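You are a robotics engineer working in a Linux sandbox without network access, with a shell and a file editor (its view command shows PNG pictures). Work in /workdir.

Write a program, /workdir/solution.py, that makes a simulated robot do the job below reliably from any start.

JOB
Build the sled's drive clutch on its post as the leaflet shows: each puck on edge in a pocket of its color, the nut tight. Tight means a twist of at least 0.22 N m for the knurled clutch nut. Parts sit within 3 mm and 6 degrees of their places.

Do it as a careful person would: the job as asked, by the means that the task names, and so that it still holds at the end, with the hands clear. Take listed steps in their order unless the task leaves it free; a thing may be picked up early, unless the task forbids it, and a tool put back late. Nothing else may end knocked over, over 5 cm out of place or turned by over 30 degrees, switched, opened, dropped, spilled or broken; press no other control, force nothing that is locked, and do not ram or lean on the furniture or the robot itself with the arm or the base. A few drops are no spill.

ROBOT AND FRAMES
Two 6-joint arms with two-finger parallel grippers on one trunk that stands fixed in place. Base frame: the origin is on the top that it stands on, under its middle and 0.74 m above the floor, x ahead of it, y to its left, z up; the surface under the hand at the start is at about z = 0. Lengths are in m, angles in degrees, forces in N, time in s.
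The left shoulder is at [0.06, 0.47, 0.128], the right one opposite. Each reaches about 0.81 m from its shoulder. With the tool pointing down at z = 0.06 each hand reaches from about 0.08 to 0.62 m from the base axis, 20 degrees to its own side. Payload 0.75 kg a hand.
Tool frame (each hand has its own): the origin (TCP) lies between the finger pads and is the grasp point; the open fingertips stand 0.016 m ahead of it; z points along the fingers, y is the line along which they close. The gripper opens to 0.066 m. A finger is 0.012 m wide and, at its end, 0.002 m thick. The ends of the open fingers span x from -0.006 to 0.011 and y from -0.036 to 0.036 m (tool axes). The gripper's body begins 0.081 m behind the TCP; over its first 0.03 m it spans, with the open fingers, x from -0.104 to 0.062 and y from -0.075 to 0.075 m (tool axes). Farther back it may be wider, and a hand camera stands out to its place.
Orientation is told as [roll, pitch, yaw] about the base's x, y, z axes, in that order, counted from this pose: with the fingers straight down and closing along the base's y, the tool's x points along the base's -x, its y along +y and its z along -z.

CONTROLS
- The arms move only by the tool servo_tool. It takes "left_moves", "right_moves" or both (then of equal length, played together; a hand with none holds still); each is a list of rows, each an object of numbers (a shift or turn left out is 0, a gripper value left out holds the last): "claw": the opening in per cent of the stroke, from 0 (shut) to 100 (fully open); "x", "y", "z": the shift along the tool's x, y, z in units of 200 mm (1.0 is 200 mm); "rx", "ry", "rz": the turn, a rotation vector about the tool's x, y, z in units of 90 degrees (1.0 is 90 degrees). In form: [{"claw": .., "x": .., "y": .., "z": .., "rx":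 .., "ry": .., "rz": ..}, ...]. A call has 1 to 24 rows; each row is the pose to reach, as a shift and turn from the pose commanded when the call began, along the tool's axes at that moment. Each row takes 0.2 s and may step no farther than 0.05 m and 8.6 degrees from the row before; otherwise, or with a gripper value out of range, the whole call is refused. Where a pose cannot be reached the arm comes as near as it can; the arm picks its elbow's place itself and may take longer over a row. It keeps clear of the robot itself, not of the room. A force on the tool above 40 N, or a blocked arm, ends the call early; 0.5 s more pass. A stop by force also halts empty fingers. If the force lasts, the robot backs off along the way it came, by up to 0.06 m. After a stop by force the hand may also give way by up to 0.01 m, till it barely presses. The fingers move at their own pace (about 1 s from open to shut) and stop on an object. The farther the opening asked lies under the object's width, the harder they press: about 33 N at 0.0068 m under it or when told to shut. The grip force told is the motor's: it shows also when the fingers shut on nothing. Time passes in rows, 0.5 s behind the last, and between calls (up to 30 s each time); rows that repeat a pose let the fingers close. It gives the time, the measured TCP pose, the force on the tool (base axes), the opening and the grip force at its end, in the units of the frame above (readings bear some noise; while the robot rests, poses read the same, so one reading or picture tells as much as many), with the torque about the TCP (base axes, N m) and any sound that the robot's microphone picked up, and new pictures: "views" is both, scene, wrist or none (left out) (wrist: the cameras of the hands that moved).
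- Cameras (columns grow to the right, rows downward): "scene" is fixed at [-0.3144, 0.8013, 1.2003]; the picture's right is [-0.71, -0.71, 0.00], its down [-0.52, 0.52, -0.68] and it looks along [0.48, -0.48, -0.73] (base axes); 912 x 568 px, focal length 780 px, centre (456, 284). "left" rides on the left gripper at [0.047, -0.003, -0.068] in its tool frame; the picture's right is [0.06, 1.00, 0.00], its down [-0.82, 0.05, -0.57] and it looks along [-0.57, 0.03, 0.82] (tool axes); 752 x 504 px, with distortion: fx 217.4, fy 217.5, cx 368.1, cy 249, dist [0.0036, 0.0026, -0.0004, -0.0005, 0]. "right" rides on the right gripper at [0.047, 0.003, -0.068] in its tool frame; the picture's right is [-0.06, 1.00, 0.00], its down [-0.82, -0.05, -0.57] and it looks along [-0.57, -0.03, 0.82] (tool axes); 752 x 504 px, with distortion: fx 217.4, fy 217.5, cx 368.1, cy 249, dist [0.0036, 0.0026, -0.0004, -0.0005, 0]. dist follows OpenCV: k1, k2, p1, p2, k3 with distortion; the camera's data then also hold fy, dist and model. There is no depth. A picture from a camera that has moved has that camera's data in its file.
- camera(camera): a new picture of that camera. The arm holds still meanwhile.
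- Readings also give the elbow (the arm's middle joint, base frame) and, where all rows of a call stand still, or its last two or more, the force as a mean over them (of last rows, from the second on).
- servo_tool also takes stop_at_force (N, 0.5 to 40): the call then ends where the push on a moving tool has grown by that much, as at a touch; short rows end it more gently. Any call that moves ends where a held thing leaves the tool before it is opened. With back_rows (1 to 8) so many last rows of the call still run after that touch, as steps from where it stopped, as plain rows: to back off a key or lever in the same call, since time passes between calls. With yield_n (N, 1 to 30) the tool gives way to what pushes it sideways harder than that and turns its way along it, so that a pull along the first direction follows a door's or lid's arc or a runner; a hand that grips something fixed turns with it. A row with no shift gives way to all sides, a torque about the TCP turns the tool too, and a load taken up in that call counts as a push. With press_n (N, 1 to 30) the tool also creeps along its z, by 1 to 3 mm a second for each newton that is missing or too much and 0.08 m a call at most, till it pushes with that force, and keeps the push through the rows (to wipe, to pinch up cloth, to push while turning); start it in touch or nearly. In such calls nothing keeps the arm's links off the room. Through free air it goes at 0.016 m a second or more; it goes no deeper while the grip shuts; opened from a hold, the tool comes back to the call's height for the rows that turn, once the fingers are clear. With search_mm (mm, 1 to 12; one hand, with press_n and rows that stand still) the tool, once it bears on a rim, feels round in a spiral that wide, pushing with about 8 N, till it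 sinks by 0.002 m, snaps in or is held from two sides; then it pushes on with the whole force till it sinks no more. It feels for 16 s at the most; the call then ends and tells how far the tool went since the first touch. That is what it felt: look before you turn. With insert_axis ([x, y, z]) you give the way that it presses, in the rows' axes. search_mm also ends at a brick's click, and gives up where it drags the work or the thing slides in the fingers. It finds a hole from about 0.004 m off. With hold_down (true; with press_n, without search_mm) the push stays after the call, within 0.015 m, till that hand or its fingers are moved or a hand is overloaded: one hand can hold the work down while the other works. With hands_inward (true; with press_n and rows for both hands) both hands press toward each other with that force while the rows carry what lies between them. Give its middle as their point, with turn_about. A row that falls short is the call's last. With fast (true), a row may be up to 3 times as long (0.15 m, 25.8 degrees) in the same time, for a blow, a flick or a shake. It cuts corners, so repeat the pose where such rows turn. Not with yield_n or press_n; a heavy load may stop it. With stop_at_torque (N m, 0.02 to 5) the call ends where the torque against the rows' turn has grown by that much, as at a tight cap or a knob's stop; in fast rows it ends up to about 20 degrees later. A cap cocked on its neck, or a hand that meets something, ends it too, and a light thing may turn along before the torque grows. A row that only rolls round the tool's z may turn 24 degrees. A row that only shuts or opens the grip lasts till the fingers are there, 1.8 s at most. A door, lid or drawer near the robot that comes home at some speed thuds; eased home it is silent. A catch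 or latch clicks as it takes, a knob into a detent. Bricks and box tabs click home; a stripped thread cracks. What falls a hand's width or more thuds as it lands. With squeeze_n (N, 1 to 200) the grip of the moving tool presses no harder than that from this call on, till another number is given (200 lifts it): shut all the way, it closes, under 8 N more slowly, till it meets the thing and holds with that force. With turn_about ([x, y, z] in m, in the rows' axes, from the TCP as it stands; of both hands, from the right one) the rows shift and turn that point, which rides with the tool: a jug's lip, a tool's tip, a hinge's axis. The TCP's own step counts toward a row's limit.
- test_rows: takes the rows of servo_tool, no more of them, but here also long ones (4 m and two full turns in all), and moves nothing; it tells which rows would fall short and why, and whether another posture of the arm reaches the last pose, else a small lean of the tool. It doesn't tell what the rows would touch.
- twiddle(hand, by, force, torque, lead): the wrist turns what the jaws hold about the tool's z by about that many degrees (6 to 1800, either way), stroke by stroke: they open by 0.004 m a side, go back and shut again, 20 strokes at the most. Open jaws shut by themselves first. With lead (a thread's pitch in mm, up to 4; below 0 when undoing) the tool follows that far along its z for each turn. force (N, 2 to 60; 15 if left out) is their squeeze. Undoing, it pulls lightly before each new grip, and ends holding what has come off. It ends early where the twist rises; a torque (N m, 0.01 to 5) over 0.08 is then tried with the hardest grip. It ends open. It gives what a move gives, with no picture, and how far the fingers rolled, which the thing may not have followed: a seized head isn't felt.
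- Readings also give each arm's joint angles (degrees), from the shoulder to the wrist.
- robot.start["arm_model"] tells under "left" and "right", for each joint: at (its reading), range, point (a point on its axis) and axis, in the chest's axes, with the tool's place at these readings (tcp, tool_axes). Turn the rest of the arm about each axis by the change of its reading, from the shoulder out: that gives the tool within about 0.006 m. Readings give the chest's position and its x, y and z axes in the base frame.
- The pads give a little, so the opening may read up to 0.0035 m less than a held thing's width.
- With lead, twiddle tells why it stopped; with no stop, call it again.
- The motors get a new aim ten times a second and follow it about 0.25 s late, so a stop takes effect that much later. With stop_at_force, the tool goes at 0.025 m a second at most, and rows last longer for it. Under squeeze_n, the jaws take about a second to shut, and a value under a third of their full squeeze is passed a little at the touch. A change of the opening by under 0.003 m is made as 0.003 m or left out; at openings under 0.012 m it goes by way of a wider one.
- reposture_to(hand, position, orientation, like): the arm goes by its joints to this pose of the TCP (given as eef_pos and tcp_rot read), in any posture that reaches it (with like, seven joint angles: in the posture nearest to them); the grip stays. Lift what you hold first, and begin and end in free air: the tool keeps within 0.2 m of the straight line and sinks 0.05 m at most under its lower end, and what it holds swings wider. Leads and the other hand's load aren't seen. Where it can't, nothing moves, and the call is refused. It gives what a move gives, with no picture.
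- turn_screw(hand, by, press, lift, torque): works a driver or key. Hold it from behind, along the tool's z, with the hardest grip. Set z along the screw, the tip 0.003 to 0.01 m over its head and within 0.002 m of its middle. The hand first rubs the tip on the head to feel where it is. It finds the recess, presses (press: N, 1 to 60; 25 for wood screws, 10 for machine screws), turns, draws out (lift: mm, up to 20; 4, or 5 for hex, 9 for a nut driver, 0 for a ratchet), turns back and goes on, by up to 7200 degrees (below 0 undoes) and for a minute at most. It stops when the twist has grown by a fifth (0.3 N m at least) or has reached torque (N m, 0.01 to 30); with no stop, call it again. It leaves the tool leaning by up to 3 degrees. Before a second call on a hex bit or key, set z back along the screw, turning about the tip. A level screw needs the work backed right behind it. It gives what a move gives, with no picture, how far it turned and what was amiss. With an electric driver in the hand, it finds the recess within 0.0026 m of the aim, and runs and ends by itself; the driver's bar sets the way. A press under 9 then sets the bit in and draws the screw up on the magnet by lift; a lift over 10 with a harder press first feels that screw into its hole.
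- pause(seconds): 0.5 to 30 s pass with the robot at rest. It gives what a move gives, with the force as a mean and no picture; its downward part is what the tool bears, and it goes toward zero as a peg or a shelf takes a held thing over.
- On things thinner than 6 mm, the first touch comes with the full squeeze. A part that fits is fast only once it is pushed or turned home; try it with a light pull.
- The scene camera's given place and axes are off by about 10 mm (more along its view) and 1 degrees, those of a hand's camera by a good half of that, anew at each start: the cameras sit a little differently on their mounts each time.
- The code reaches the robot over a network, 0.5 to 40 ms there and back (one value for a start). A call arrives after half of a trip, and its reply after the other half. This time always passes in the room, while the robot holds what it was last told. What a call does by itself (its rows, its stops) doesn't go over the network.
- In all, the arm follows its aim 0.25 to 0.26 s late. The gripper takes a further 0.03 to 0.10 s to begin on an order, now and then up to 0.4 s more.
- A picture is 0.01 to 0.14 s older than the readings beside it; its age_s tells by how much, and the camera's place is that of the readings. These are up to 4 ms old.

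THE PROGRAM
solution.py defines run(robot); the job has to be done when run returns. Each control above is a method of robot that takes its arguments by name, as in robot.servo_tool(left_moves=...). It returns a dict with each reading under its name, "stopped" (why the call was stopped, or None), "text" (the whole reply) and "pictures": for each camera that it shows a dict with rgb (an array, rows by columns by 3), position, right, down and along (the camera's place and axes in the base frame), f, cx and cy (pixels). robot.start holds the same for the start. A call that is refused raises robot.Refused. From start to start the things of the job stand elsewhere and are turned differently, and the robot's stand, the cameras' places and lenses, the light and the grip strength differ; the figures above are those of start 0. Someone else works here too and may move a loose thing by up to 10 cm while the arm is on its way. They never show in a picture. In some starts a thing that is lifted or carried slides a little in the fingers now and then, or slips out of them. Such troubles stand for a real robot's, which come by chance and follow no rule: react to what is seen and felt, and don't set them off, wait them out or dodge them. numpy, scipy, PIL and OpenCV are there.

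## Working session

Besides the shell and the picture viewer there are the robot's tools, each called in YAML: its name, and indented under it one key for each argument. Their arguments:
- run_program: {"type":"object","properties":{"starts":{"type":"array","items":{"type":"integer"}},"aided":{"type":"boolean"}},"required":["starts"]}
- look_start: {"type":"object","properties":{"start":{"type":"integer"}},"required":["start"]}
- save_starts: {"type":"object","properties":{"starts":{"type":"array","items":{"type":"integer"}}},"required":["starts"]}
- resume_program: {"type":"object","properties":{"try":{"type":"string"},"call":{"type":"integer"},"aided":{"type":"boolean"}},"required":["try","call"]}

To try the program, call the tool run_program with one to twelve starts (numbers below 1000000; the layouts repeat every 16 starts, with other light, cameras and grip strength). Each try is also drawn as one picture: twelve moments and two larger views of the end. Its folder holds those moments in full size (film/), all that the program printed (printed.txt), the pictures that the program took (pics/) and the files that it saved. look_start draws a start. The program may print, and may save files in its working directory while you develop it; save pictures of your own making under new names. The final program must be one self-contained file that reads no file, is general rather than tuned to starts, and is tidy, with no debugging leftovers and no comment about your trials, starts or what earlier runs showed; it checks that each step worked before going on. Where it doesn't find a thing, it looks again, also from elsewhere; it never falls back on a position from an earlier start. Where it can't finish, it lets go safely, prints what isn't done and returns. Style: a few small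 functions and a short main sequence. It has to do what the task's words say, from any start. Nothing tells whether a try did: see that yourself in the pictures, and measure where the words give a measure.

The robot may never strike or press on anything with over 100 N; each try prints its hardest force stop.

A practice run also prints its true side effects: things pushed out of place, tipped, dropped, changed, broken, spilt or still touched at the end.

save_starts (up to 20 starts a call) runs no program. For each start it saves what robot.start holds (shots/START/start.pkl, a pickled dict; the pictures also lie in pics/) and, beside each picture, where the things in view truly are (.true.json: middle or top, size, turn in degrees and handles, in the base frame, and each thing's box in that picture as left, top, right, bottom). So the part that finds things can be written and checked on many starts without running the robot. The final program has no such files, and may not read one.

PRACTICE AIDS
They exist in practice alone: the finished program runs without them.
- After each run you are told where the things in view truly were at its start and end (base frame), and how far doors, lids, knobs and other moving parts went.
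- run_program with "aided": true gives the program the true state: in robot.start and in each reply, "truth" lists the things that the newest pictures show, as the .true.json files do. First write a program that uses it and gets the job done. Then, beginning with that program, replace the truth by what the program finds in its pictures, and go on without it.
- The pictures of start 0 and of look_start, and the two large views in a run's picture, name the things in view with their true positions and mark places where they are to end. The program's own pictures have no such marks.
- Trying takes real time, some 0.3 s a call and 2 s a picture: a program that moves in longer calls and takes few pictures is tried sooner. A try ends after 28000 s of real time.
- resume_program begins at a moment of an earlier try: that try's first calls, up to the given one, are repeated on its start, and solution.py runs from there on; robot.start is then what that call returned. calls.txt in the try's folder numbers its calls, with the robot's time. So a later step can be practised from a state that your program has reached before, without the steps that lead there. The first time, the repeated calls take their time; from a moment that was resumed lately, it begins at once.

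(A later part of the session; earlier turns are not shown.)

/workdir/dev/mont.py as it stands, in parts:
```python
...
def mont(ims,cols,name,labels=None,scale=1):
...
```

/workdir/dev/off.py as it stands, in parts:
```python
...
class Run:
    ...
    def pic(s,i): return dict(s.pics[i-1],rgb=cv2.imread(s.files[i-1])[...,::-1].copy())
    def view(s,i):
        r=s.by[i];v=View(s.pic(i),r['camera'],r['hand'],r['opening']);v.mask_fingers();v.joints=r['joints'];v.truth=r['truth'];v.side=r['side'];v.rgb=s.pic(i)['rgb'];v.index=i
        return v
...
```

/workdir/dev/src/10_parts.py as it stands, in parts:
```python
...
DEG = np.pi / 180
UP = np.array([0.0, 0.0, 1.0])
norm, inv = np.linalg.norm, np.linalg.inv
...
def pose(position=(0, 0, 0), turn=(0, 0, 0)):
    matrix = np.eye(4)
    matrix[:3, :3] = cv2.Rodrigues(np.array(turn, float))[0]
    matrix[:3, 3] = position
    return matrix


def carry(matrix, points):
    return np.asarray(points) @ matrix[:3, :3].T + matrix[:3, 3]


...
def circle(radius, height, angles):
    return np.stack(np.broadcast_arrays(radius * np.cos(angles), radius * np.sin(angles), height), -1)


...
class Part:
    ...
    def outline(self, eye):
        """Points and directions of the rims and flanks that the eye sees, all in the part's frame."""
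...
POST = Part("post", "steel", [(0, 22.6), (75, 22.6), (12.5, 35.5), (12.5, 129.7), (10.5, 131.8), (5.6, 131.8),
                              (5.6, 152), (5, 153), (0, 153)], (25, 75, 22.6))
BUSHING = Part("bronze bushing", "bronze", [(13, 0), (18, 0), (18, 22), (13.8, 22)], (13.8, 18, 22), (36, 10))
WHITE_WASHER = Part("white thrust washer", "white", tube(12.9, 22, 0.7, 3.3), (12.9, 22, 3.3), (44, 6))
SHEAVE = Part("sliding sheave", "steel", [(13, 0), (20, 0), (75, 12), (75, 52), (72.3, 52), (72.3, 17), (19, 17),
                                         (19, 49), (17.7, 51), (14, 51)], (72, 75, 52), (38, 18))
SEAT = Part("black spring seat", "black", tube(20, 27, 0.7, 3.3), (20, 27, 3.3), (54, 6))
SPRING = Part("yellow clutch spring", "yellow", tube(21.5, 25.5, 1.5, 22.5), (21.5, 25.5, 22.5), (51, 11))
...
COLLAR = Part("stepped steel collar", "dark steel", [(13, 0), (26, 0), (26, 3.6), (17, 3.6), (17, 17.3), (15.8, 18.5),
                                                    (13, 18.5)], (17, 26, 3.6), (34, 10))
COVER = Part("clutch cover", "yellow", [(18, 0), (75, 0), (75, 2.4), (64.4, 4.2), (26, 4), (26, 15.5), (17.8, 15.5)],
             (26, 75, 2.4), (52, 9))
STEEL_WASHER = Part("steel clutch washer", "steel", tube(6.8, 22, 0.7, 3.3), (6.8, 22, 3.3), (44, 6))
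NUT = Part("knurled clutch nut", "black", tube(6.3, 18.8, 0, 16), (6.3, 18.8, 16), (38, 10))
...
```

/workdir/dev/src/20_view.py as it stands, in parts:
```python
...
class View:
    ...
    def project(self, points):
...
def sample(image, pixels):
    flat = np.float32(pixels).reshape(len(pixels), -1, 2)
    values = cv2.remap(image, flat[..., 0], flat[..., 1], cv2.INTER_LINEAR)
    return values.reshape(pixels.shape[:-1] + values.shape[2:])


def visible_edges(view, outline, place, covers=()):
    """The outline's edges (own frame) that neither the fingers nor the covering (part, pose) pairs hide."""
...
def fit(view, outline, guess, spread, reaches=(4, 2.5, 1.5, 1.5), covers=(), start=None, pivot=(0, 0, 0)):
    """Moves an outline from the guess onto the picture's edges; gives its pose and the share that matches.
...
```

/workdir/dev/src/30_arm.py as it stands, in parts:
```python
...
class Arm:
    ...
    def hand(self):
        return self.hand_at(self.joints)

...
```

```bash
cd /workdir; cat dev/exp3.py dev/exp4.py dev/wrap.py dev/build.sh dev/off.py dev/t6.py
```

```text
def true_place(robot, part, k=0):
    t=[t for t in robot.truth if t['name']==part.name][k]
    return pose(np.r_[t['centre'][:2], t['foot_top_z'][0]])
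def tell(robot,part):
    print('   truth',[(t['centre'],t['tilt'],t['foot_top_z']) for t in robot.truth if t['name']==part.name])
def measure(v,part,place,covers=()):
    st=best_shift(v,part.outline,place,grid((.03,.002),(.03,.002),(.012,.004)),covers)[0]
    return fit(v,part.outline,place,[.03,.03,.015,3*DEG,3*DEG,1*DEG],(6,4,2.5,1.5,1.5),covers,start=st)
def force(arm): return arm.reply[arm.side+'_contact_force']
def pick(arm,part,place,lean,yaw=None):
    c=place[:3,3];d=c-arm.shoulder
    if yaw is None: yaw=np.arctan2(d[1],d[0])
    hover=hand_pose(c+[0,0,part.height+.03],yaw,lean)
    arm.move(pose(UP*(.2-arm.hand[2,3]))@arm.hand,arm.within_reach(hand_pose(c*[1,1,0]+UP*.2,yaw,lean)),hover,claw=min(.066,part.width+.02))
    v=arm.look();pl,m=measure(v,part,place);print(part.name,'seen',v.index,pl[:3,3]*1000,pl[:2,2]/DEG,round(m,2))
    arm.note(v,part,pl,place[2,3]);arm.calibrate();pl=arm.hand@inv(v.hand)@pl
    pl=pose(carry(pl,UP*part.height)-UP*part.height)
    goal=hand_pose(pl[:3,3]+UP*(part.height-part.depth),yaw,lean)
    arm.move(raised(goal,.02),goal,step=.008);print('  miss',(arm.hand-goal)[:3,3]*1000);arm.settle(goal,1.5*MM,2);print('  miss',(arm.hand-goal)[:3,3]*1000)
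    held=inv(arm.hand)@pl;held[1,3]=0
    arm.set_jaws(0);arm.set_jaws(0);print('  opening',arm.opening,arm.reply[arm.side+'_grasp_force'],'miss',(arm.hand-goal)[:3,3]*1000)
    b=arm.bias
    arm.move(raised(goal,.05),step=.01);arm.move(arm.within_reach(pose(UP*(.2+part.height-goal[2,3]))@goal));print('  bias',(arm.bias-b)/DEG,arm.opening,force(arm))
    return held,b
def put_on(arm,part,held,post,seat,floor,b0,rims):
    d=post[:3,3]-arm.shoulder;yaw=np.arctan2(d[1],d[0])
    def hand_for(held,z,off=0):
        H=pose(post[:3,3]*[1,1,0]+UP*z)@about(2,yaw)@pose((off,0,0))
        x=held[:3,:3].T@[-1,0,0]
        return H@about(2,-np.arctan2(x[1],x[0]))@inv(held)
    arm.move(hand_for(held,.19,.03),hand_for(held,.16,.03))
    v=arm.look();g=v.hand@held
    st=best_shift(v,part.outline,g,grid((.006,.001),(.001,.001),(.006,.001))@v.hand[:3,:3].T)[0]
    pl,m=fit(v,part.outline,g,[.003,.003,.003,4*DEG,4*DEG,.1*DEG],start=st);new=inv(v.hand)@pl
    print('  held',v.index,held[:3,3]*1000,new[:3,3]*1000,turn_of(inv(held)@new)/DEG,round(m,2),'at',pl[:3,3]*1000);tell(arm.robot,part);held=new
    pp,m=fit(v,POST.outline,post,[.002,.002,.002,.5*DEG,.5*DEG,.1*DEG],covers=[(part,pl)],pivot=(0,0,.13));print('  post',carry(pp,UP*.13)*1000,pp[:2,2]/DEG,round(m,2))
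    def rep(tag):
        p=arm.hand@held;print('  ',tag,(p[:3,3]-post[:3,3]*[1,1,0])*1000,p[:2,2]/DEG,force(arm),arm.opening)
    arm.move(hand_for(held,.16),hand_for(held,.152),step=.006);rep('above');arm.settle(hand_for(held,.152));rep('settled')
    low=max(seat,floor-(hand_for(held,0))[2,3])
    for rim in rims:
        if rim<.14:
            arm.move(hand_for(held,rim+.005),step=.005);rep('over rim');arm.settle(hand_for(held,rim+.005));rep('settled')
        arm.move(hand_for(held,max(low-.004,rim-.014)),step=.003,touching=True);rep('through %g'%rim)
    arm.move(hand_for(held,low-.002),step=.005,touching=True);rep('low %g'%low)
    arm.look();tell(arm.robot,part)
    arm.bias=b0;arm.move(arm.hand,touching=True)
    arm.set_jaws(min(.066,part.width+.012));arm.set_jaws(min(.066,part.width+.012));rep('open')
    arm.move(pose(UP*(.17-arm.hand[2,3]))@arm.hand,step=.012);arm.look();tell(arm.robot,part)
def run(robot):
    L, R = Arm(robot,'left'), Arm(robot,'right')
    T=[t for t in robot.start['truth'] if 'puck' in t['name']]
    first=max((t['centre'] for t in T),key=lambda c:c[1]); post=pose((first[0]+.045,first[1]+.13,0))
    R.move(hand_pose((.30,-.42,.26),0))
    arm=L;shots=[]
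    for x,y,yaw,lean in [(.16,.42,0,0),(.40,.50,0,15),(.33,.25,0,15),(.17,.15,0,0)]:
        arm.move(hand_pose((x,y,.22),yaw*DEG,lean*DEG)); shots.append((arm.picture(),arm.joints))
    arm.find_mount([s[0] for s in shots])
    for s in shots: arm.view_of(*s)
    P=post[:3,3]
    for dx,dy,z,yaw,lean in [(-.02,0,.17,10,20),(0,.03,.17,-110,15),(-.06,.06,.17,-50,0),(0.02,-0.02,.165,-50,20),(0.01,-0.01,.17,-50,0)]:
        arm.move(hand_pose(P+[dx,dy,z],yaw*DEG,lean*DEG));v=arm.look();pl,m=measure(v,POST,post)
        arm.note(v,POST,pl,0,'post');arm.calibrate();pl=arm.hand@inv(v.hand)@pl;print('post',v.index,pl[:3,3]*1000,pl[:2,2]/DEG,round(m,2))
    post=pose(carry(pl,UP*.12)*[1,1,0]);print(post[:3,3])
    for part,k,lean,seat,floor,rims in [(BUSHING,0,0,.031,.063,[.125]),(WHITE_WASHER,0,20,.053,.055,[.125]),(SHEAVE,0,0,.057,.063,[.125]),(SEAT,0,20,.075,.087,[.109]),(SPRING,0,0,.079,.087,[.109])]:
        held,b=pick(L,part,true_place(robot,part,k),lean*DEG)
        put_on(L,part,held,post,seat,floor,b,rims)

SURVEY = {"left": [(0.20, 0.50, 0, 0), (0.40, 0.50, 0, 15), (0.38, 0.20, 0, 15), (0.28, 0.18, 0, 0), (0.15, 0.18, 0, 0)],
          "right": [(0.38, -0.36, 0, 25), (0.38, -0.15, 0, 15), (0.28, -0.13, 0, 0), (0.15, -0.18, 0, 0), (0.27, -0.36, 0, 0)]}
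def run(robot):
    L, R = Arm(robot,'left'), Arm(robot,'right')
    L.move(hand_pose((.25,.45,.28),0))
    for arm in (R,L):
        arm.move(hand_pose((.25,arm.shoulder[1]*.9,.28),0));shots=[]
        for x,y,yaw,lean in SURVEY[arm.side]:
            arm.move(hand_pose((x,y,.22),yaw*DEG,lean*DEG)); shots.append((arm.picture(),arm.joints))
        m0=arm.mount;arm.find_mount([s[0] for s in shots]);print('mount',(inv(m0)@arm.mount)[:3,3]*1000,turn_of(inv(m0)@arm.mount)/DEG)
        for s in shots: arm.view_of(*s)
        arm.move(hand_pose((.25,arm.shoulder[1]*.9,.28),0))


# ---- development only
import pickle as _pickle, traceback as _tb, time as _time
np.set_printoptions(precision=2, suppress=True, linewidth=200)
class _Rec:
    def __init__(s, robot):
        s._r = robot; s.Refused = robot.Refused; s.start = robot.start; s.log = []; s.n = 0; s.truth = robot.start.get('truth'); s.t = 0
    def __getattr__(s, name):
        f = getattr(s._r, name)
        def g(**kw):
            r = f(**kw); s.n += 1
            if 'truth' in r: s.truth = r['truth']
            s.t = r.get('time', s.t)
            for p in r.get('pictures', {}).values(): p['index'] = sum(1 for l in s.log if l[2].get('pictures')) + 1
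            s.log.append((name, kw, {k: (v if k != 'pictures' else {c: {a: b for a, b in p.items() if a != 'rgb'} for c, p in v.items()}) for k, v in r.items()}))
            extra = [l for l in r['text'].split('\n') if not l.startswith(('time', 'left_', 'right_', 'chest', 'taken')) and 'joints allow a turn' not in l]
            if extra or r['stopped']: print('   !!', s.n, name, r['stopped'], extra)
            return r
        return g
_views = []
_view_of = Arm.view_of
def _view_of2(self, picture, joints):
    v = _view_of(self, picture, joints); v.index = picture.get('index')
    _views.append(dict(index=v.index, side=self.side, joints=joints, camera=v.camera, hand=v.hand, opening=v.opening, truth=self.robot.truth, n=self.robot.n))
    return v
Arm.view_of = _view_of2
_run = run
def run(robot):
    global REC
    REC = _Rec(robot); t0 = _time.process_time()
    try: _run(REC)
    except Exception: print(_tb.format_exc())
    print('cpu', round(_time.process_time() - t0), 'calls', REC.n)
    _pickle.dump(dict(log=REC.log, views=_views, start={k: v for k, v in robot.start.items() if k != 'pictures'}), open('log.pkl', 'wb'))
#!/bin/bash
# usage: build.sh [experiment.py]   (dev build with logging);  build.sh final
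cd /workdir
if [ "$1" = final ]; then cat dev/src/*.py > solution.py; else cat dev/src/*.py $1 dev/wrap.py > solution.py; fi
python3 -m py_compile solution.py && wc -l solution.py
"""offline helpers: load the source and a run's views"""
import glob,pickle,os,sys
sys.path.insert(0,'/workdir/dev')
from mont import mont
for _f in sorted(glob.glob('/workdir/dev/src/*.py')): exec(compile(open(_f).read(),_f,'exec'))
np.set_printoptions(precision=2,suppress=True,linewidth=200)
class Run:
    def __init__(s,n):
        s.dir=glob.glob('/workdir/runs/%03d_*'%n)[0] if isinstance(n,int) else n
        d=pickle.load(open(s.dir+'/log.pkl','rb'));s.log=d['log'];s.views=d['views'];s.start=d['start']
        s.files=[f for f in sorted(glob.glob(s.dir+'/pics/*.png'),key=lambda f:int(os.path.basename(f).split('_')[0])) if not os.path.basename(f).startswith('000')]
        s.pics=[p for l in s.log for p in l[2].get('pictures',{}).values()]
        s.files=s.files[-len(s.pics):]
        s.by={v['index']:v for v in s.views}
    def pic(s,i): return dict(s.pics[i-1],rgb=cv2.imread(s.files[i-1])[...,::-1].copy())
    def view(s,i):
        r=s.by[i];v=View(s.pic(i),r['camera'],r['hand'],r['opening']);v.mask_fingers();v.joints=r['joints'];v.truth=r['truth'];v.side=r['side'];v.rgb=s.pic(i)['rgb'];v.index=i
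        return v
def overlay(v,items,sc=3,pad=10,gamma=.7,box=None):
    """items: (outline, place[, covers])"""
    U=[v.project(carry(it[1],visible_edges(v,*it)[0])) for it in items]
    im=cv2.resize((255*(v.rgb/255)**gamma).astype(np.uint8),None,fx=sc,fy=sc,interpolation=cv2.INTER_CUBIC)
    for k,uv in enumerate(U):
        for p in (uv+.5)*sc-.5: cv2.circle(im,(int(round(p[0])),int(round(p[1]))),1,[(0,255,0),(255,0,255),(0,255,255)][k%3],-1)
    if box is None:
        u=np.vstack(U) if U and sum(map(len,U)) else np.array([[200,100],[550,300]]);box=[max(0,u[:,0].min()-pad),max(0,u[:,1].min()-pad),u[:,0].max()+pad,u[:,1].max()+pad]
    return im[int(box[1]*sc):int(box[3]*sc),int(box[0]*sc):int(box[2]*sc)]
class FakeRobot:
    def __init__(s,start): s.start=start
    def reposture_to(s,**k): return s.start
def fake_arm(side,s=0):
    return Arm(FakeRobot(pickle.load(open(f'/workdir/shots/{s}/start.pkl','rb'))),side)
from off import *
def cam(p):
    C=pose(p['position']);C[:3,:3]=np.c_[p['right'],p['down'],p['along']];return C
def rect(v,x0,x1,y0,y1,res,z=0):
    X,Y=np.meshgrid(np.arange(x1,x0,-res),np.arange(y1,y0,-res),indexing='ij')
    uv=v.project(np.stack([X,Y,0*X+z],-1));im=sample(np.float32(v.rgb),uv).astype(np.uint8)
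    im=np.ascontiguousarray(im)
    for x in np.arange(-.1,1,.1):
        r=int(round((x1-x)/res))
        if 0<=r<len(im): im[r,::4]=(0,255,0);cv2.putText(im,'%.1f'%x,(0,r),0,.35,(0,255,0))
    for y in np.arange(-1,1,.1):
        c=int(round((y1-y)/res))
        if 0<=c<im.shape[1]: im[::4,c]=(0,255,0);cv2.putText(im,'%.1f'%y,(c,10),0,.35,(0,255,0))
    return im
if __name__=='__main__':
  ims=[]
  for s in (12,13,0,8,3,9):
    p=pickle.load(open(f'/workdir/shots/{s}/start.pkl','rb'))['pictures']['scene'];v=View(p,cam(p),np.eye(4),0);v.rgb=p['rgb']
    ims.append(rect(v,-.1,.85,-1,.75,.002))
  mont(ims,2,'/workdir/v/a.png',labels=[12,13,0,8,3,9])
```

View /workdir/start0/pics/000_scene.png

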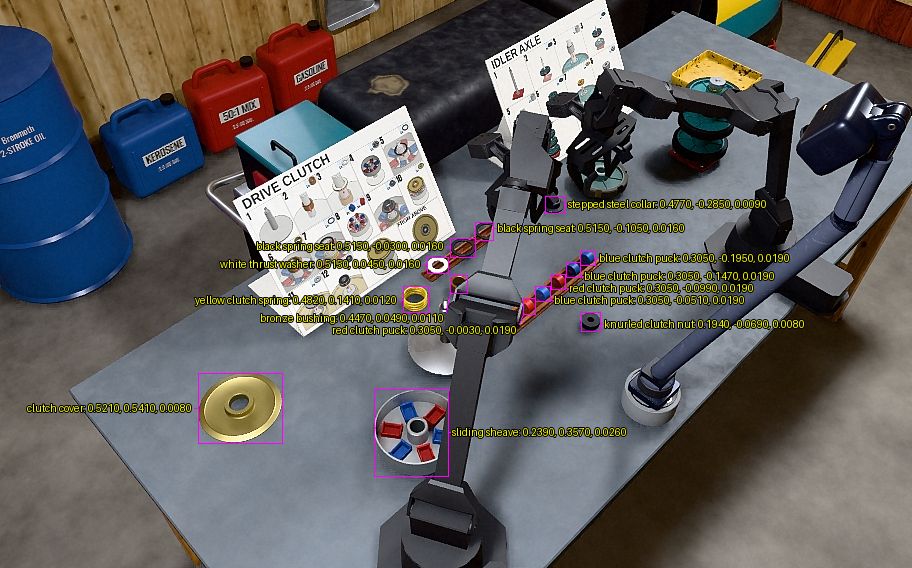

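```bash
cd /workdir; cat dev/t7.py; cat dev/mont.py; ls runs/011_start0 runs/011_start0/pics; python3 -c "
import json
d=json.load(open('shots/0/pics/000_scene.true.json'))
for t in (d if isinstance(d,list) else d.get('things',d)): print(t)
"
```

```text
from off import *
from t6 import rect
import sys
ims=[]
for s in sys.argv[1:]:
  r=Run(f'/workdir/runs/011_start{s}')
  for i in range(1,11):
    v=r.view(i);v.rgb=(v.rgb*(v.clear[...,None])).astype(np.uint8);ims.append(rect(v,0,.8,-.7,.8,.003))
mont(ims,4,'/workdir/v/a.png')
import cv2,numpy as np
def mont(ims,cols,name,labels=None,scale=1):
    out=[]
    for i,im in enumerate(ims):
        im=np.ascontiguousarray(im[...,::-1])
        if scale!=1: im=cv2.resize(im,None,fx=scale,fy=scale,interpolation=cv2.INTER_CUBIC if scale>1 else cv2.INTER_AREA)
        if labels is not None:
            cv2.putText(im,str(labels[i]),(3,14),0,0.5,(0,0,0),3);cv2.putText(im,str(labels[i]),(3,14),0,0.5,(0,255,0),1)
        out.append(im)
    h=max(o.shape[0] for o in out);w=max(o.shape[1] for o in out)
    out=[np.pad(o,((0,h-o.shape[0]),(0,w-o.shape[1]),(0,0))) for o in out]
    while len(out)%cols: out.append(np.zeros_like(out[0]))
    cv2.imwrite(name,np.vstack([np.hstack(out[i:i+cols]) for i in range(0,len(out),cols)]))
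runs/011_start0:
calls.txt
film
film.png
log.pkl
pics
printed.txt
solution.py

runs/011_start0/pics:
000_left.json
000_left.png
000_right.json
000_right.png
000_scene.json
000_scene.png
008_right.json
008_right.png
010_right.json
010_right.png
013_right.json
013_right.png
015_right.json
015_right.png
018_right.json
018_right.png
023_left.json
023_left.png
025_left.json
025_left.png
028_left.json
028_left.png
030_left.json
030_left.png
032_left.json
032_left.png
{'name': 'bronze bushing', 'centre': [0.447, 0.049, 0.011], 'size': [0.036, 0.036, 0.022], 'yaw': -55.0, 'tilt': 0, 'foot_top_z': [0.0, 0.022], 'box': [450, 275, 467, 293]}
{'name': 'white thrust washer', 'centre': [0.515, 0.045, 0.016], 'size': [0.044, 0.044, 0.004], 'yaw': -90.0, 'tilt': 0, 'foot_top_z': [0.014, 0.018], 'box': [427, 257, 448, 273]}
{'name': 'sliding sheave', 'centre': [0.239, 0.357, 0.026], 'size': [0.15, 0.15, 0.052], 'yaw': 67.0, 'tilt': 0, 'foot_top_z': [0.0, 0.052], 'box': [374, 389, 448, 476]}
{'name': 'black spring seat', 'centre': [0.515, -0.03, 0.016], 'size': [0.054, 0.054, 0.004], 'yaw': -90.0, 'tilt': 0, 'foot_top_z': [0.014, 0.018], 'box': [450, 238, 475, 257]}
{'name': 'black spring seat', 'centre': [0.515, -0.105, 0.016], 'size': [0.054, 0.054, 0.004], 'yaw': -90.0, 'tilt': 0, 'foot_top_z': [0.014, 0.018], 'box': [475, 222, 493, 240]}
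{'name': 'yellow clutch spring', 'centre': [0.482, 0.141, 0.012], 'size': [0.051, 0.051, 0.024], 'yaw': -32.0, 'tilt': 0, 'foot_top_z': [0.0, 0.024], 'box': [403, 286, 428, 312]}
{'name': 'red clutch puck', 'centre': [0.305, 0.045, 0.019], 'size': [0.028, 0.028, 0.016], 'yaw': -180.0, 'tilt': 90, 'foot_top_z': [0.005, 0.033]}
{'name': 'blue clutch puck', 'centre': [0.305, -0.051, 0.019], 'size': [0.028, 0.028, 0.016], 'yaw': -180.0, 'tilt': 90, 'foot_top_z': [0.005, 0.033], 'box': [535, 286, 550, 301]}
{'name': 'red clutch puck', 'centre': [0.305, -0.003, 0.019], 'size': [0.028, 0.028, 0.016], 'yaw': -180.0, 'tilt': 90, 'foot_top_z': [0.005, 0.033], 'box': [523, 298, 535, 314]}
{'name': 'blue clutch puck', 'centre': [0.305, -0.147, 0.019], 'size': [0.028, 0.028, 0.016], 'yaw': -180.0, 'tilt': 90, 'foot_top_z': [0.005, 0.033], 'box': [566, 262, 580, 277]}
{'name': 'red clutch puck', 'centre': [0.305, -0.099, 0.019], 'size': [0.028, 0.028, 0.016], 'yaw': -180.0, 'tilt': 90, 'foot_top_z': [0.005, 0.033], 'box': [551, 274, 565, 289]}
{'name': 'blue clutch puck', 'centre': [0.305, -0.195, 0.019], 'size': [0.028, 0.028, 0.016], 'yaw': -180.0, 'tilt': 90, 'foot_top_z': [0.005, 0.033], 'box': [580, 251, 595, 265]}
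{'name': 'stepped steel collar', 'centre': [0.477, -0.285, 0.009], 'size': [0.052, 0.052, 0.018], 'yaw': 59.0, 'tilt': 0, 'foot_top_z': [0.0, 0.019], 'box': [545, 196, 564, 213]}
{'name': 'clutch cover', 'centre': [0.521, 0.541, 0.008], 'size': [0.15, 0.15, 0.016], 'yaw': 95.0, 'tilt': 0, 'foot_top_z': [0.0, 0.016], 'box': [198, 373, 282, 443]}
{'name': 'steel clutch washer', 'centre': [0.515, -0.175, 0.016], 'size': [0.044, 0.044, 0.004], 'yaw': -90.0, 'tilt': 0, 'foot_top_z': [0.014, 0.018]}
{'name': 'knurled clutch nut', 'centre': [0.194, -0.069, 0.008], 'size': [0.038, 0.038, 0.016], 'yaw': -102.0, 'tilt': 0, 'foot_top_z': [0.0, 0.016], 'box': [581, 312, 600, 331]}
```

```bash
cd /workdir/dev; cat > t8.py <<'E'
import json,glob
for s in range(16):
    d=json.load(open(f'../shots/{s}/pics/000_scene.true.json'))
    d=d if isinstance(d,list) else d.get('things',d)
    sh={'bronze bushing':'bu','white thrust washer':'ww','sliding sheave':'SH','black spring seat':'se','yellow clutch spring':'sp','stepped steel collar':'co','clutch cover':'CV','steel clutch washer':'sw','knurled clutch nut':'nu'}
    P=sorted([t for t in d if 'puck' in t['name']],key=lambda t:-t['centre'][1])
    print(s,'post(%d,%d)'%(P[0]['centre'][0]*1000+45,P[0]['centre'][1]*1000+135),''.join(t['name'][0] for t in P),' '.join('%s(%d,%d)'%(sh.get(t['name'],t['name']),t['centre'][0]*1000,t['centre'][1]*1000) for t in d if 'puck' not in t['name']))
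E
python3 t8.py
cat > t9.py <<'E'
from off import *
import sys
r=Run(f'/workdir/runs/011_start{sys.argv[1]}')
mont([r.pic(i)['rgb'] for i in map(int,sys.argv[2:])],2,'/workdir/v/a.png',labels=sys.argv[2:])
E
python3 t9.py 0 1 2 3 4 8 9
```

```text
0 post(350,180) rrbrbb bu(447,49) ww(515,45) SH(239,357) se(515,-30) se(515,-105) sp(482,141) co(477,-285) CV(521,541) sw(515,-175) nu(194,-69)
1 post(300,80) rrbrbb bu(141,101) ww(465,-55) SH(205,331) se(465,-130) se(463,-206) sp(378,195) co(159,-233) CV(553,423) sw(466,-280) nu(326,-17)
2 post(300,130) rrbrbb bu(150,157) ww(465,-5) SH(327,397) se(465,-80) se(465,-155) sp(173,45) co(381,-52) CV(532,518) sw(464,-236) nu(165,-70)
3 post(350,180) rrbrbb bu(242,234) ww(515,45) SH(286,399) se(515,-30) se(515,-105) sp(477,192) co(456,-275) CV(602,528) sw(515,-175) nu(294,-286)
4 post(300,130) rrbrbb bu(219,249) ww(465,-5) SH(337,415) se(462,-77) se(460,-147) sp(414,232) co(121,74) CV(565,482) sw(465,-225) nu(147,-278)
5 post(300,230) rrbrbb bu(155,193) ww(465,95) SH(358,525) se(465,20) se(462,-58) sp(439,226) co(152,98) CV(560,556) sw(465,-125) nu(263,-219)
6 post(250,180) rrbrbb bu(332,82) ww(415,45) SH(236,598) se(416,-23) se(415,-105) sp(280,330) co(371,222) CV(465,565) sw(415,-175) nu(282,-235)
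7 post(300,230) rrbrbb bu(318,37) ww(465,95) SH(243,555) se(465,20) se(468,-56) sp(236,400) co(264,-236) CV(451,571) sw(465,-125) nu(330,-38)
8 post(350,180) rrbrbb bu(201,129) ww(514,55) SH(356,458) se(515,-30) se(515,-105) sp(240,247) co(420,37) CV(536,567) sw(515,-175) nu(137,70)
9 post(250,80) rrbrbb bu(151,24) ww(415,-55) SH(96,246) se(416,-123) se(415,-205) sp(143,113) co(505,-194) CV(346,467) sw(415,-275) nu(276,-361)
10 post(300,180) rrbrbb bu(198,333) ww(465,45) SH(305,494) se(465,-30) se(465,-105) sp(267,343) co(164,236) CV(535,545) sw(465,-175) nu(439,327)
11 post(250,130) rrbrbb bu(314,55) ww(415,-5) SH(198,291) se(419,-71) se(415,-155) sp(392,163) co(132,52) CV(373,503) sw(415,-225) nu(317,-250)
12 post(350,80) rrbrbb bu(398,180) ww(515,-55) SH(243,301) se(515,-130) se(515,-205) sp(500,143) co(678,-330) CV(584,466) sw(515,-275) nu(445,-35)
13 post(300,30) rrbrbb bu(126,75) ww(464,-104) SH(133,273) se(465,-180) se(465,-255) sp(404,-18) co(326,-418) CV(434,327) sw(465,-325) nu(383,-219)
14 post(350,180) rrbrbb bu(201,181) ww(514,53) SH(290,498) se(510,-28) se(515,-105) sp(370,287) co(487,284) CV(532,471) sw(515,-175) nu(276,111)
15 post(350,180) rrbrbb bu(402,93) ww(515,45) SH(256,430) se(515,-30) se(515,-105) sp(511,160) co(391,-5) CV(595,542) sw(515,-175) nu(223,-13)
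```

View /workdir/v/a.png

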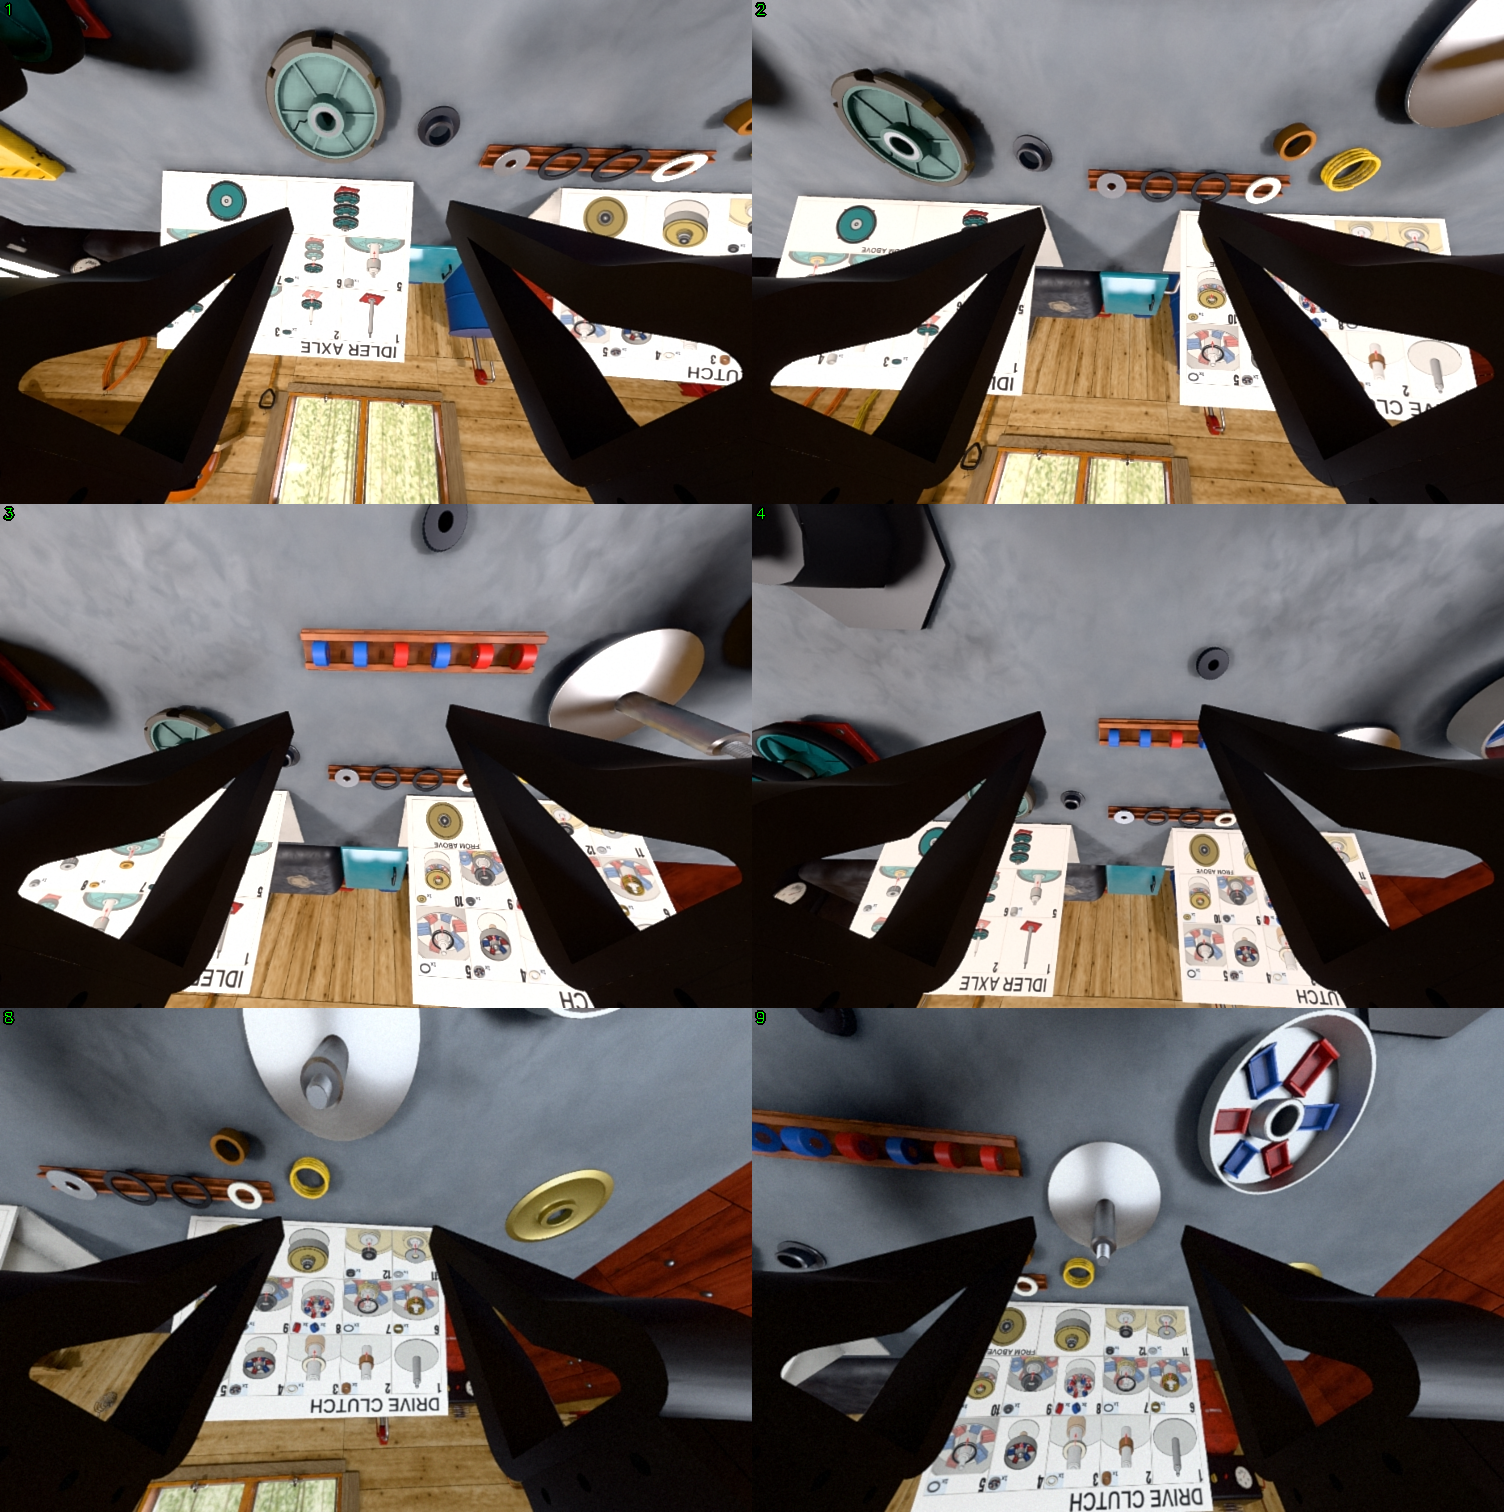

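```bash
cd /workdir/dev; cat > det1.py <<'E'
from off import *
import time,pickle
RINGS=[POST,SHEAVE,COVER,BUSHING,WHITE_WASHER,SEAT,SPRING,COLLAR,STEEL_WASHER,NUT]
def from_above(view, middle, half, step):
    ticks = np.arange(-half, half, step)
    cells = np.stack(np.broadcast_arrays(middle[0] + ticks[:, None], middle[1] + ticks, middle[2]), -1)
    pixels = view.project(cells)
    return cells, sample(view.image, pixels), sample(view.clear, pixels) > 0.99
def ring_peaks(view, part, middle, half, count=4):
    step = part.radius / 12
    cells, image, clear = from_above(view, np.r_[middle[:2], middle[2]+part.face[2]], half, step)
    image = cv2.GaussianBlur(image, (0, 0), 0.7)
    gx, gy = np.gradient(image, axis=(0, 1))
    power = (gx*gx + gy*gy).sum(2) + (0.06 * (image.mean(2) + 30)) ** 2
    weight = cv2.erode(np.uint8(clear), np.ones((3, 3))) / power
    x, y = np.mgrid[-15:16, -15:16]
    ring = sum(np.exp(-(np.hypot(x, y) - r / step) ** 2 / 1.5) for r in part.face[:2])
    ring = ring / ring.sum() * np.exp(2j * np.arctan2(y, x))
    score = cv2.filter2D((gx*gx - gy*gy).sum(2) * weight, -1, ring.real) + cv2.filter2D(2 * (gx * gy).sum(2) * weight, -1, ring.imag)
    peaks = (score == cv2.dilate(score, np.ones((13, 13)))) & (score > 0.12)
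    order = np.argsort(-score[peaks])[:count]
    return cells[peaks][order] - UP*part.face[2], score[peaks][order]
def tones(view, part, place):
    angles = np.linspace(0, 2*np.pi, 40, endpoint=False)[:, None]
    out=[]
    for pts in (circle(part.face[0] + (part.face[1]-part.face[0])*np.array([.4,.5,.6]), part.face[2], angles), circle(part.radius + np.array([.012,.02,.03]), 0, angles)):
        px = view.project(carry(place, pts)); ok = sample(view.clear, px) > .99
        c = sample(view.image, px)[ok]
        out.append(np.median(c,0) if len(c)>10 else np.ones(3))
    return out
def truths(v):
    T=[(t['name'],np.r_[t['centre'][:2],t['foot_top_z'][0]]) for t in v.truth]
    return T
def layout(s):
    import json
    d=json.load(open(f'../shots/{s%16}/pics/000_scene.true.json'));d=d if isinstance(d,list) else d['things']
    T=[(t['name'],np.r_[t['centre'][:2],t['foot_top_z'][0]]) for t in d]
    f=max((c for n,c in T if 'puck' in n),key=lambda c:c[1])
    return T+[('post',np.array([f[0]+.045,f[1]+.135,0]))]
if __name__=='__main__':
  rows=[]
  for s in (0,1,3,4,6,7,8,9,11,12,13,14):
    r=Run(f'/workdir/runs/011_start{s}');T=layout(s);t0=time.time()
    for i in range(1,11):
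        v=r.view(i)
        mid=v.eye+v.hand[:3,0]*-0.08
        for part in RINGS:
            h=.014 if part.height<.005 else 0
            for c,sc in zip(*ring_peaks(v,part,np.r_[mid[:2],h],.34)):
                g=pose(c)
                pl,m=fit(v,part.outline,g,[.02,.02,.008,2*DEG,2*DEG,.1*DEG],(6,4,2.5,1.5,1.5) if part.radius>.05 else (3,2,1.5,1.5))
                n,tc=min(T,key=lambda t:norm((t[1]-pl[:3,3])[:2]))
                d=norm((tc-pl[:3,3])[:2])
                f,b=tones(v,part,pl)
                frac=len(visible_edges(v,part.outline,pl)[0])/len(part.outline(carry(inv(pl),v.eye))[0])
                rows.append(dict(s=s,i=i,part=part.name,near=n if d<.04 else None,d=d,sc=sc,m=m,place=pl,h=pl[2,3]-h,face=f,back=b,dist=norm(pl[:3,3]-v.eye),frac=frac))
    print(s,time.time()-t0,len(rows))
  pickle.dump(rows,open('det1.pkl','wb'))
E
python3 det1.py
cat > det1b.py <<'E'
import pickle,numpy as np
np.set_printoptions(precision=2,suppress=True,linewidth=200)
R=pickle.load(open('det1.pkl','rb'))
for p in dict.fromkeys(r['part'] for r in R):
    G=[r for r in R if r['part']==p and r['near']==p];B=[r for r in R if r['part']==p and r['near']!=p]
    def feat(r):
        l=np.log((r['face']+8)/(r['back']+8));return [r['sc'],r['m'],l.mean(),l[0]-l[2],l[1]-(l[0]+l[2])/2,r['h']*1000,r['d']*1000]
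    F=np.array([feat(r) for r in G if r['frac']>.7 and r['m']>.3])
    print(p,len(G),len(F),'bad',len(B),'starts',len({r['s'] for r in G if r['frac']>.7 and r['m']>.4}))
    for q in (2,50,98): print('   ',np.percentile(F,q,0))
    print('    bad m',np.sort([r['m'] for r in B if r['frac']>.7])[::-1][:8])
E
python3 det1b.py
```

```text
0 7.348442077636719 400
1 7.388602256774902 800
3 7.276027679443359 1200
4 7.118359088897705 1600
6 7.206305980682373 2000
7 7.264421463012695 2400
8 7.290521621704102 2800
9 7.3451738357543945 3200
11 7.680174350738525 3600
12 7.701519727706909 4000
13 7.674371957778931 4400
14 7.557038307189941 4800
post 35 16 bad 445 starts 10
    [ 0.26  0.33  0.02  0.07 -0.01 -8.31  2.63]
    [ 0.36  0.6   0.39  0.09 -0.01 -0.47 13.94]
    [ 0.46  0.74  0.62  0.19  0.02  6.67 26.31]
    bad m [0.32 0.31 0.31 0.3  0.3  0.3  0.29 0.29]
sliding sheave 27 11 bad 453 starts 8
    [ 0.31  0.39  0.31 -0.09 -0.   -8.8   1.76]
    [ 0.42  0.67  0.52  0.04  0.01 -2.22 10.83]
    [ 0.56  0.76  0.76  0.1   0.03  2.19 18.24]
    bad m [0.26 0.24 0.24 0.23 0.23 0.23 0.23 0.23]
clutch cover 32 26 bad 448 starts 12
    [  0.33   0.45  -0.28   0.48   0.12 -14.34   2.61]
    [ 0.6   0.7  -0.03  0.7   0.19 -3.77 10.6 ]
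    [ 0.71  0.75  0.29  0.89  0.25  6.24 30.14]
    bad m [0.4  0.39 0.39 0.37 0.37 0.37 0.36 0.36]
bronze bushing 37 33 bad 443 starts 12
    [  0.62   0.68  -0.29   0.2   -0.02 -18.72   2.47]
    [ 0.86  0.8   0.13  0.87  0.08 -6.23 16.08]
    [ 0.91  0.86  0.42  1.14  0.18  4.05 29.01]
    bad m [0.65 0.63 0.61 0.61 0.6  0.6  0.59 0.57]
white thrust washer 49 46 bad 431 starts 12
    [  0.5    0.49   0.36  -0.08  -0.02 -17.2    2.19]
    [ 0.87  0.76  0.64  0.04  0.02 -1.69 12.9 ]
    [ 0.94  0.86  1.02  0.14  0.06 13.   35.15]
    bad m [0.82 0.81 0.79 0.79 0.78 0.77 0.77 0.76]
black spring seat 88 86 bad 392 starts 12
    [  0.43   0.36  -0.74  -0.01  -0.05 -14.55   3.22]
    [ 0.59  0.58 -0.54  0.09 -0.01 -3.19 15.66]
    [ 0.65  0.65 -0.08  0.23  0.01  8.03 36.14]
    bad m [0.74 0.73 0.69 0.67 0.65 0.64 0.64 0.63]
yellow clutch spring 47 39 bad 433 starts 12
    [  0.48   0.32  -0.2    0.46   0.11 -13.69   4.21]
    [ 0.81  0.84  0.19  0.65  0.18 -3.42 14.65]
    [ 0.9   0.89  0.35  1.19  0.39  8.51 30.26]
    bad m [0.5  0.49 0.49 0.48 0.47 0.47 0.47 0.45]
stepped steel collar 28 25 bad 452 starts 11
    [  0.5    0.36  -0.85  -0.03  -0.05 -13.86   4.98]
    [ 0.6   0.57 -0.49  0.02 -0.02 -1.27 21.35]
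    [ 0.69  0.67  0.39  0.11 -0.01 11.42 35.9 ]
    bad m [0.49 0.46 0.45 0.44 0.44 0.44 0.44 0.43]
steel clutch washer 49 49 bad 431 starts 12
    [  0.47   0.44  -0.46  -0.08  -0.02 -21.93   5.18]
    [ 0.73  0.8   0.27  0.03 -0.   -7.7  17.34]
    [ 0.87  0.87  0.53  0.44  0.03 12.31 36.8 ]
    bad m [0.79 0.67 0.66 0.64 0.63 0.62 0.61 0.61]
knurled clutch nut 38 36 bad 442 starts 12
    [  0.51   0.48  -1.37  -0.12  -0.11 -15.27   5.12]
    [ 0.75  0.67 -0.7   0.   -0.03 -1.29 17.06]
    [ 0.89  0.77  0.27  0.28  0.   13.9  36.72]
    bad m [0.68 0.66 0.65 0.65 0.63 0.61 0.6  0.6 ]
```

```bash
cd /workdir/dev; cat > det1c.py <<'E'
from off import *
R=pickle.load(open('det1.pkl','rb'))
P={p.name:p for p in (WHITE_WASHER,SEAT,COLLAR,STEEL_WASHER,NUT)}
ims=[];lab=[];runs={}
def feat(r):
    l=np.log((r['face']+8)/(r['back']+8));return [r['sc'],r['m'],l.mean(),l[0]-l[2],l[1]-(l[0]+l[2])/2,r['h']*1000]
for n,p in P.items():
    B=sorted([r for r in R if r['part']==n and r['near']!=n and r['frac']>.7 and abs(feat(r)[3])<.45],key=lambda r:-r['m']*r['sc'])[:40:3]
    G=sorted([r for r in R if r['part']==n and r['near']==n and r['frac']>.7],key=lambda r:r['m']*r['sc'])[:10]
    for r in B[:10]+G:
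        if r['s'] not in runs: runs[r['s']]=Run(f"/workdir/runs/011_start{r['s']}")
        v=runs[r['s']].view(r['i']);u=v.project(r['place'][:3,3]).astype(int)
        im=np.pad(v.rgb,((40,40),(40,40),(0,0)))[u[1]:u[1]+80,u[0]:u[0]+80]
        im=cv2.resize(im,(150,150),interpolation=cv2.INTER_CUBIC);f=feat(r)
        cv2.putText(im,'%.2f %.1f h%d'%(f[1],f[2],f[5]),(2,144),0,.45,(255,255,0));ims.append(im);lab.append(n.split()[0][:3]+n.split()[-1][:4]+' %.2f'%f[0])
mont(ims,10,'/workdir/v/a.png',labels=lab)
E
python3 det1c.py
```

```text
(no output)
```

View /workdir/v/a.png

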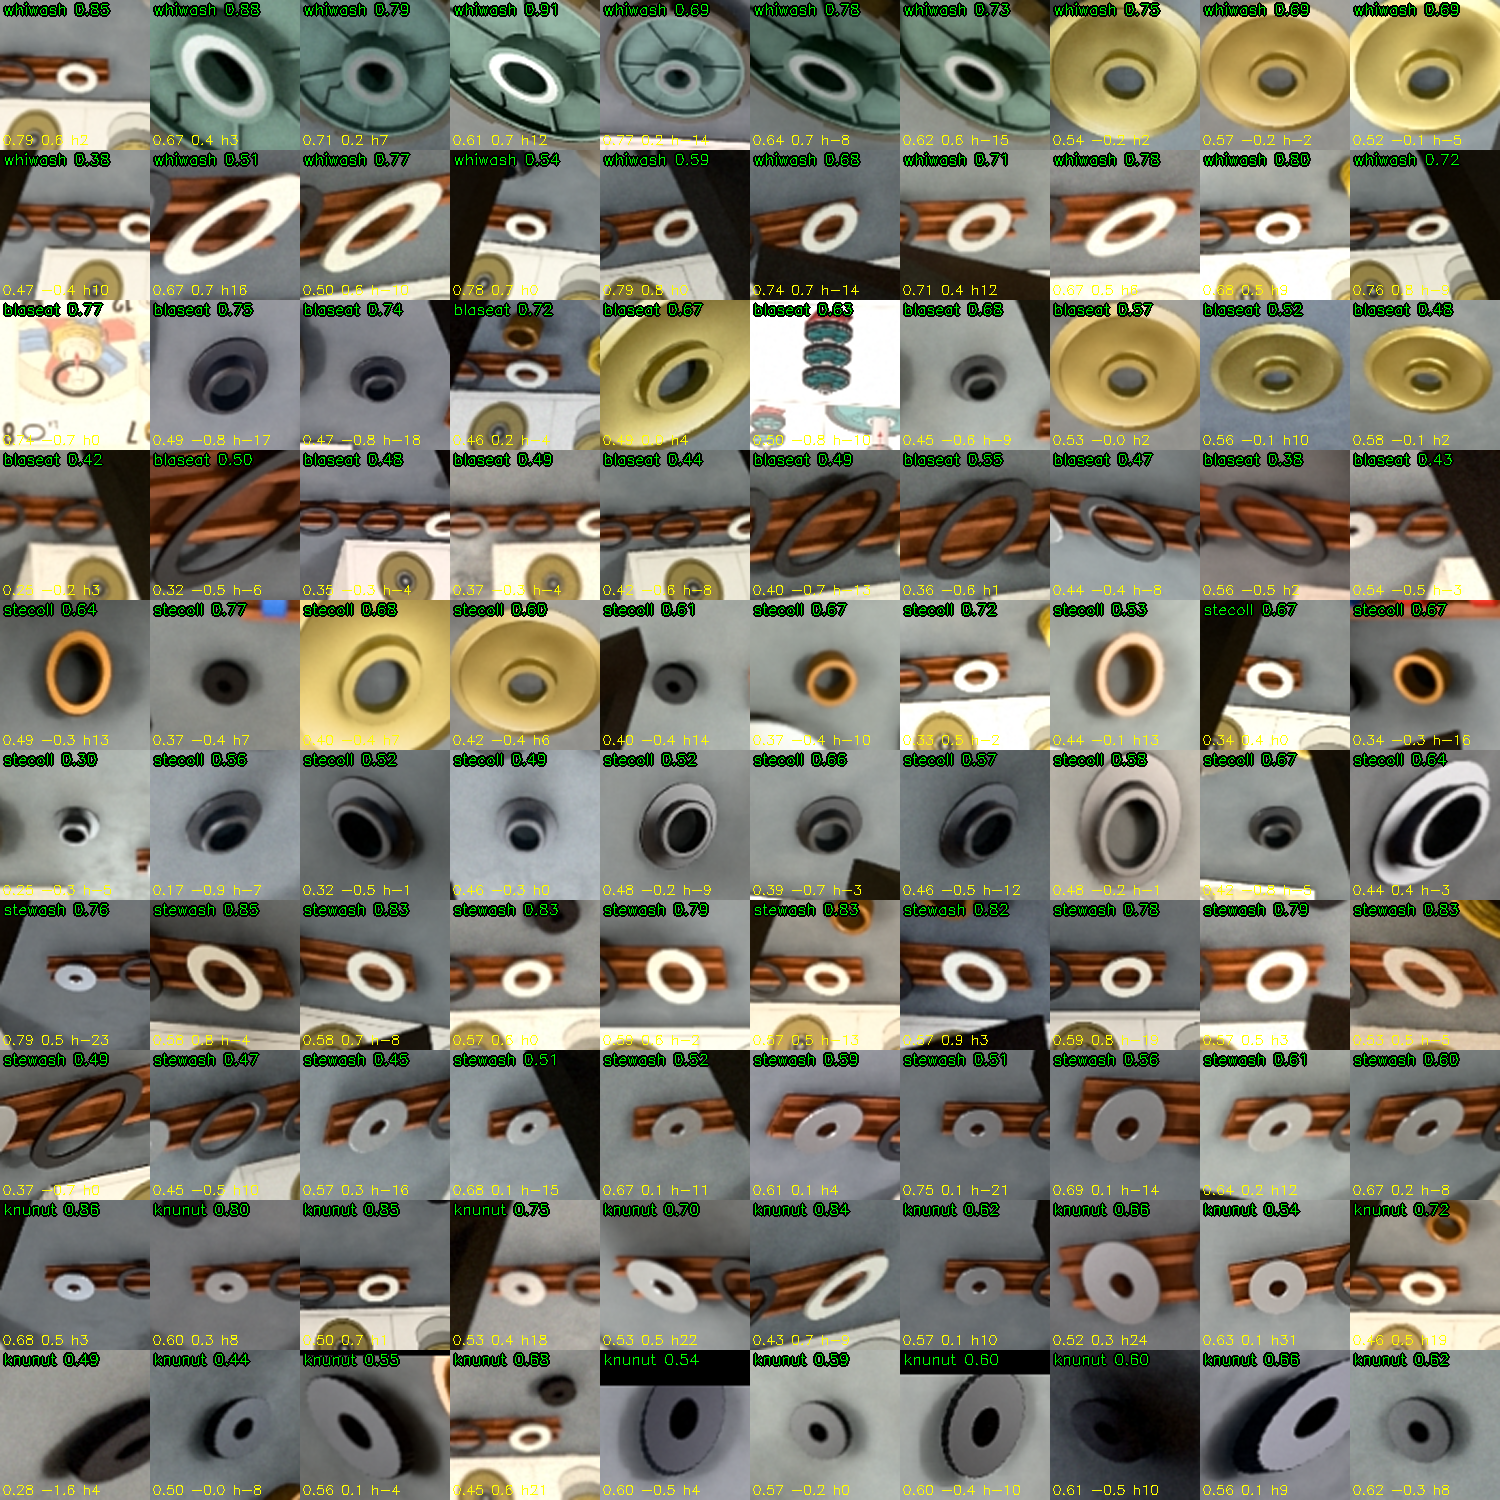

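```bash
cd /workdir/dev; cat > t10.py <<'E'
from off import *
r=Run(8)
ims=[cv2.resize((255*(r.pic(i)['rgb']/255)**.8).astype(np.uint8)[:330,80:680],None,fx=2,fy=2,interpolation=cv2.INTER_CUBIC) for i in (19,33)]
mont(ims,1,'/workdir/v/a.png')
E
python3 t10.py
```

```text
(no output)
```

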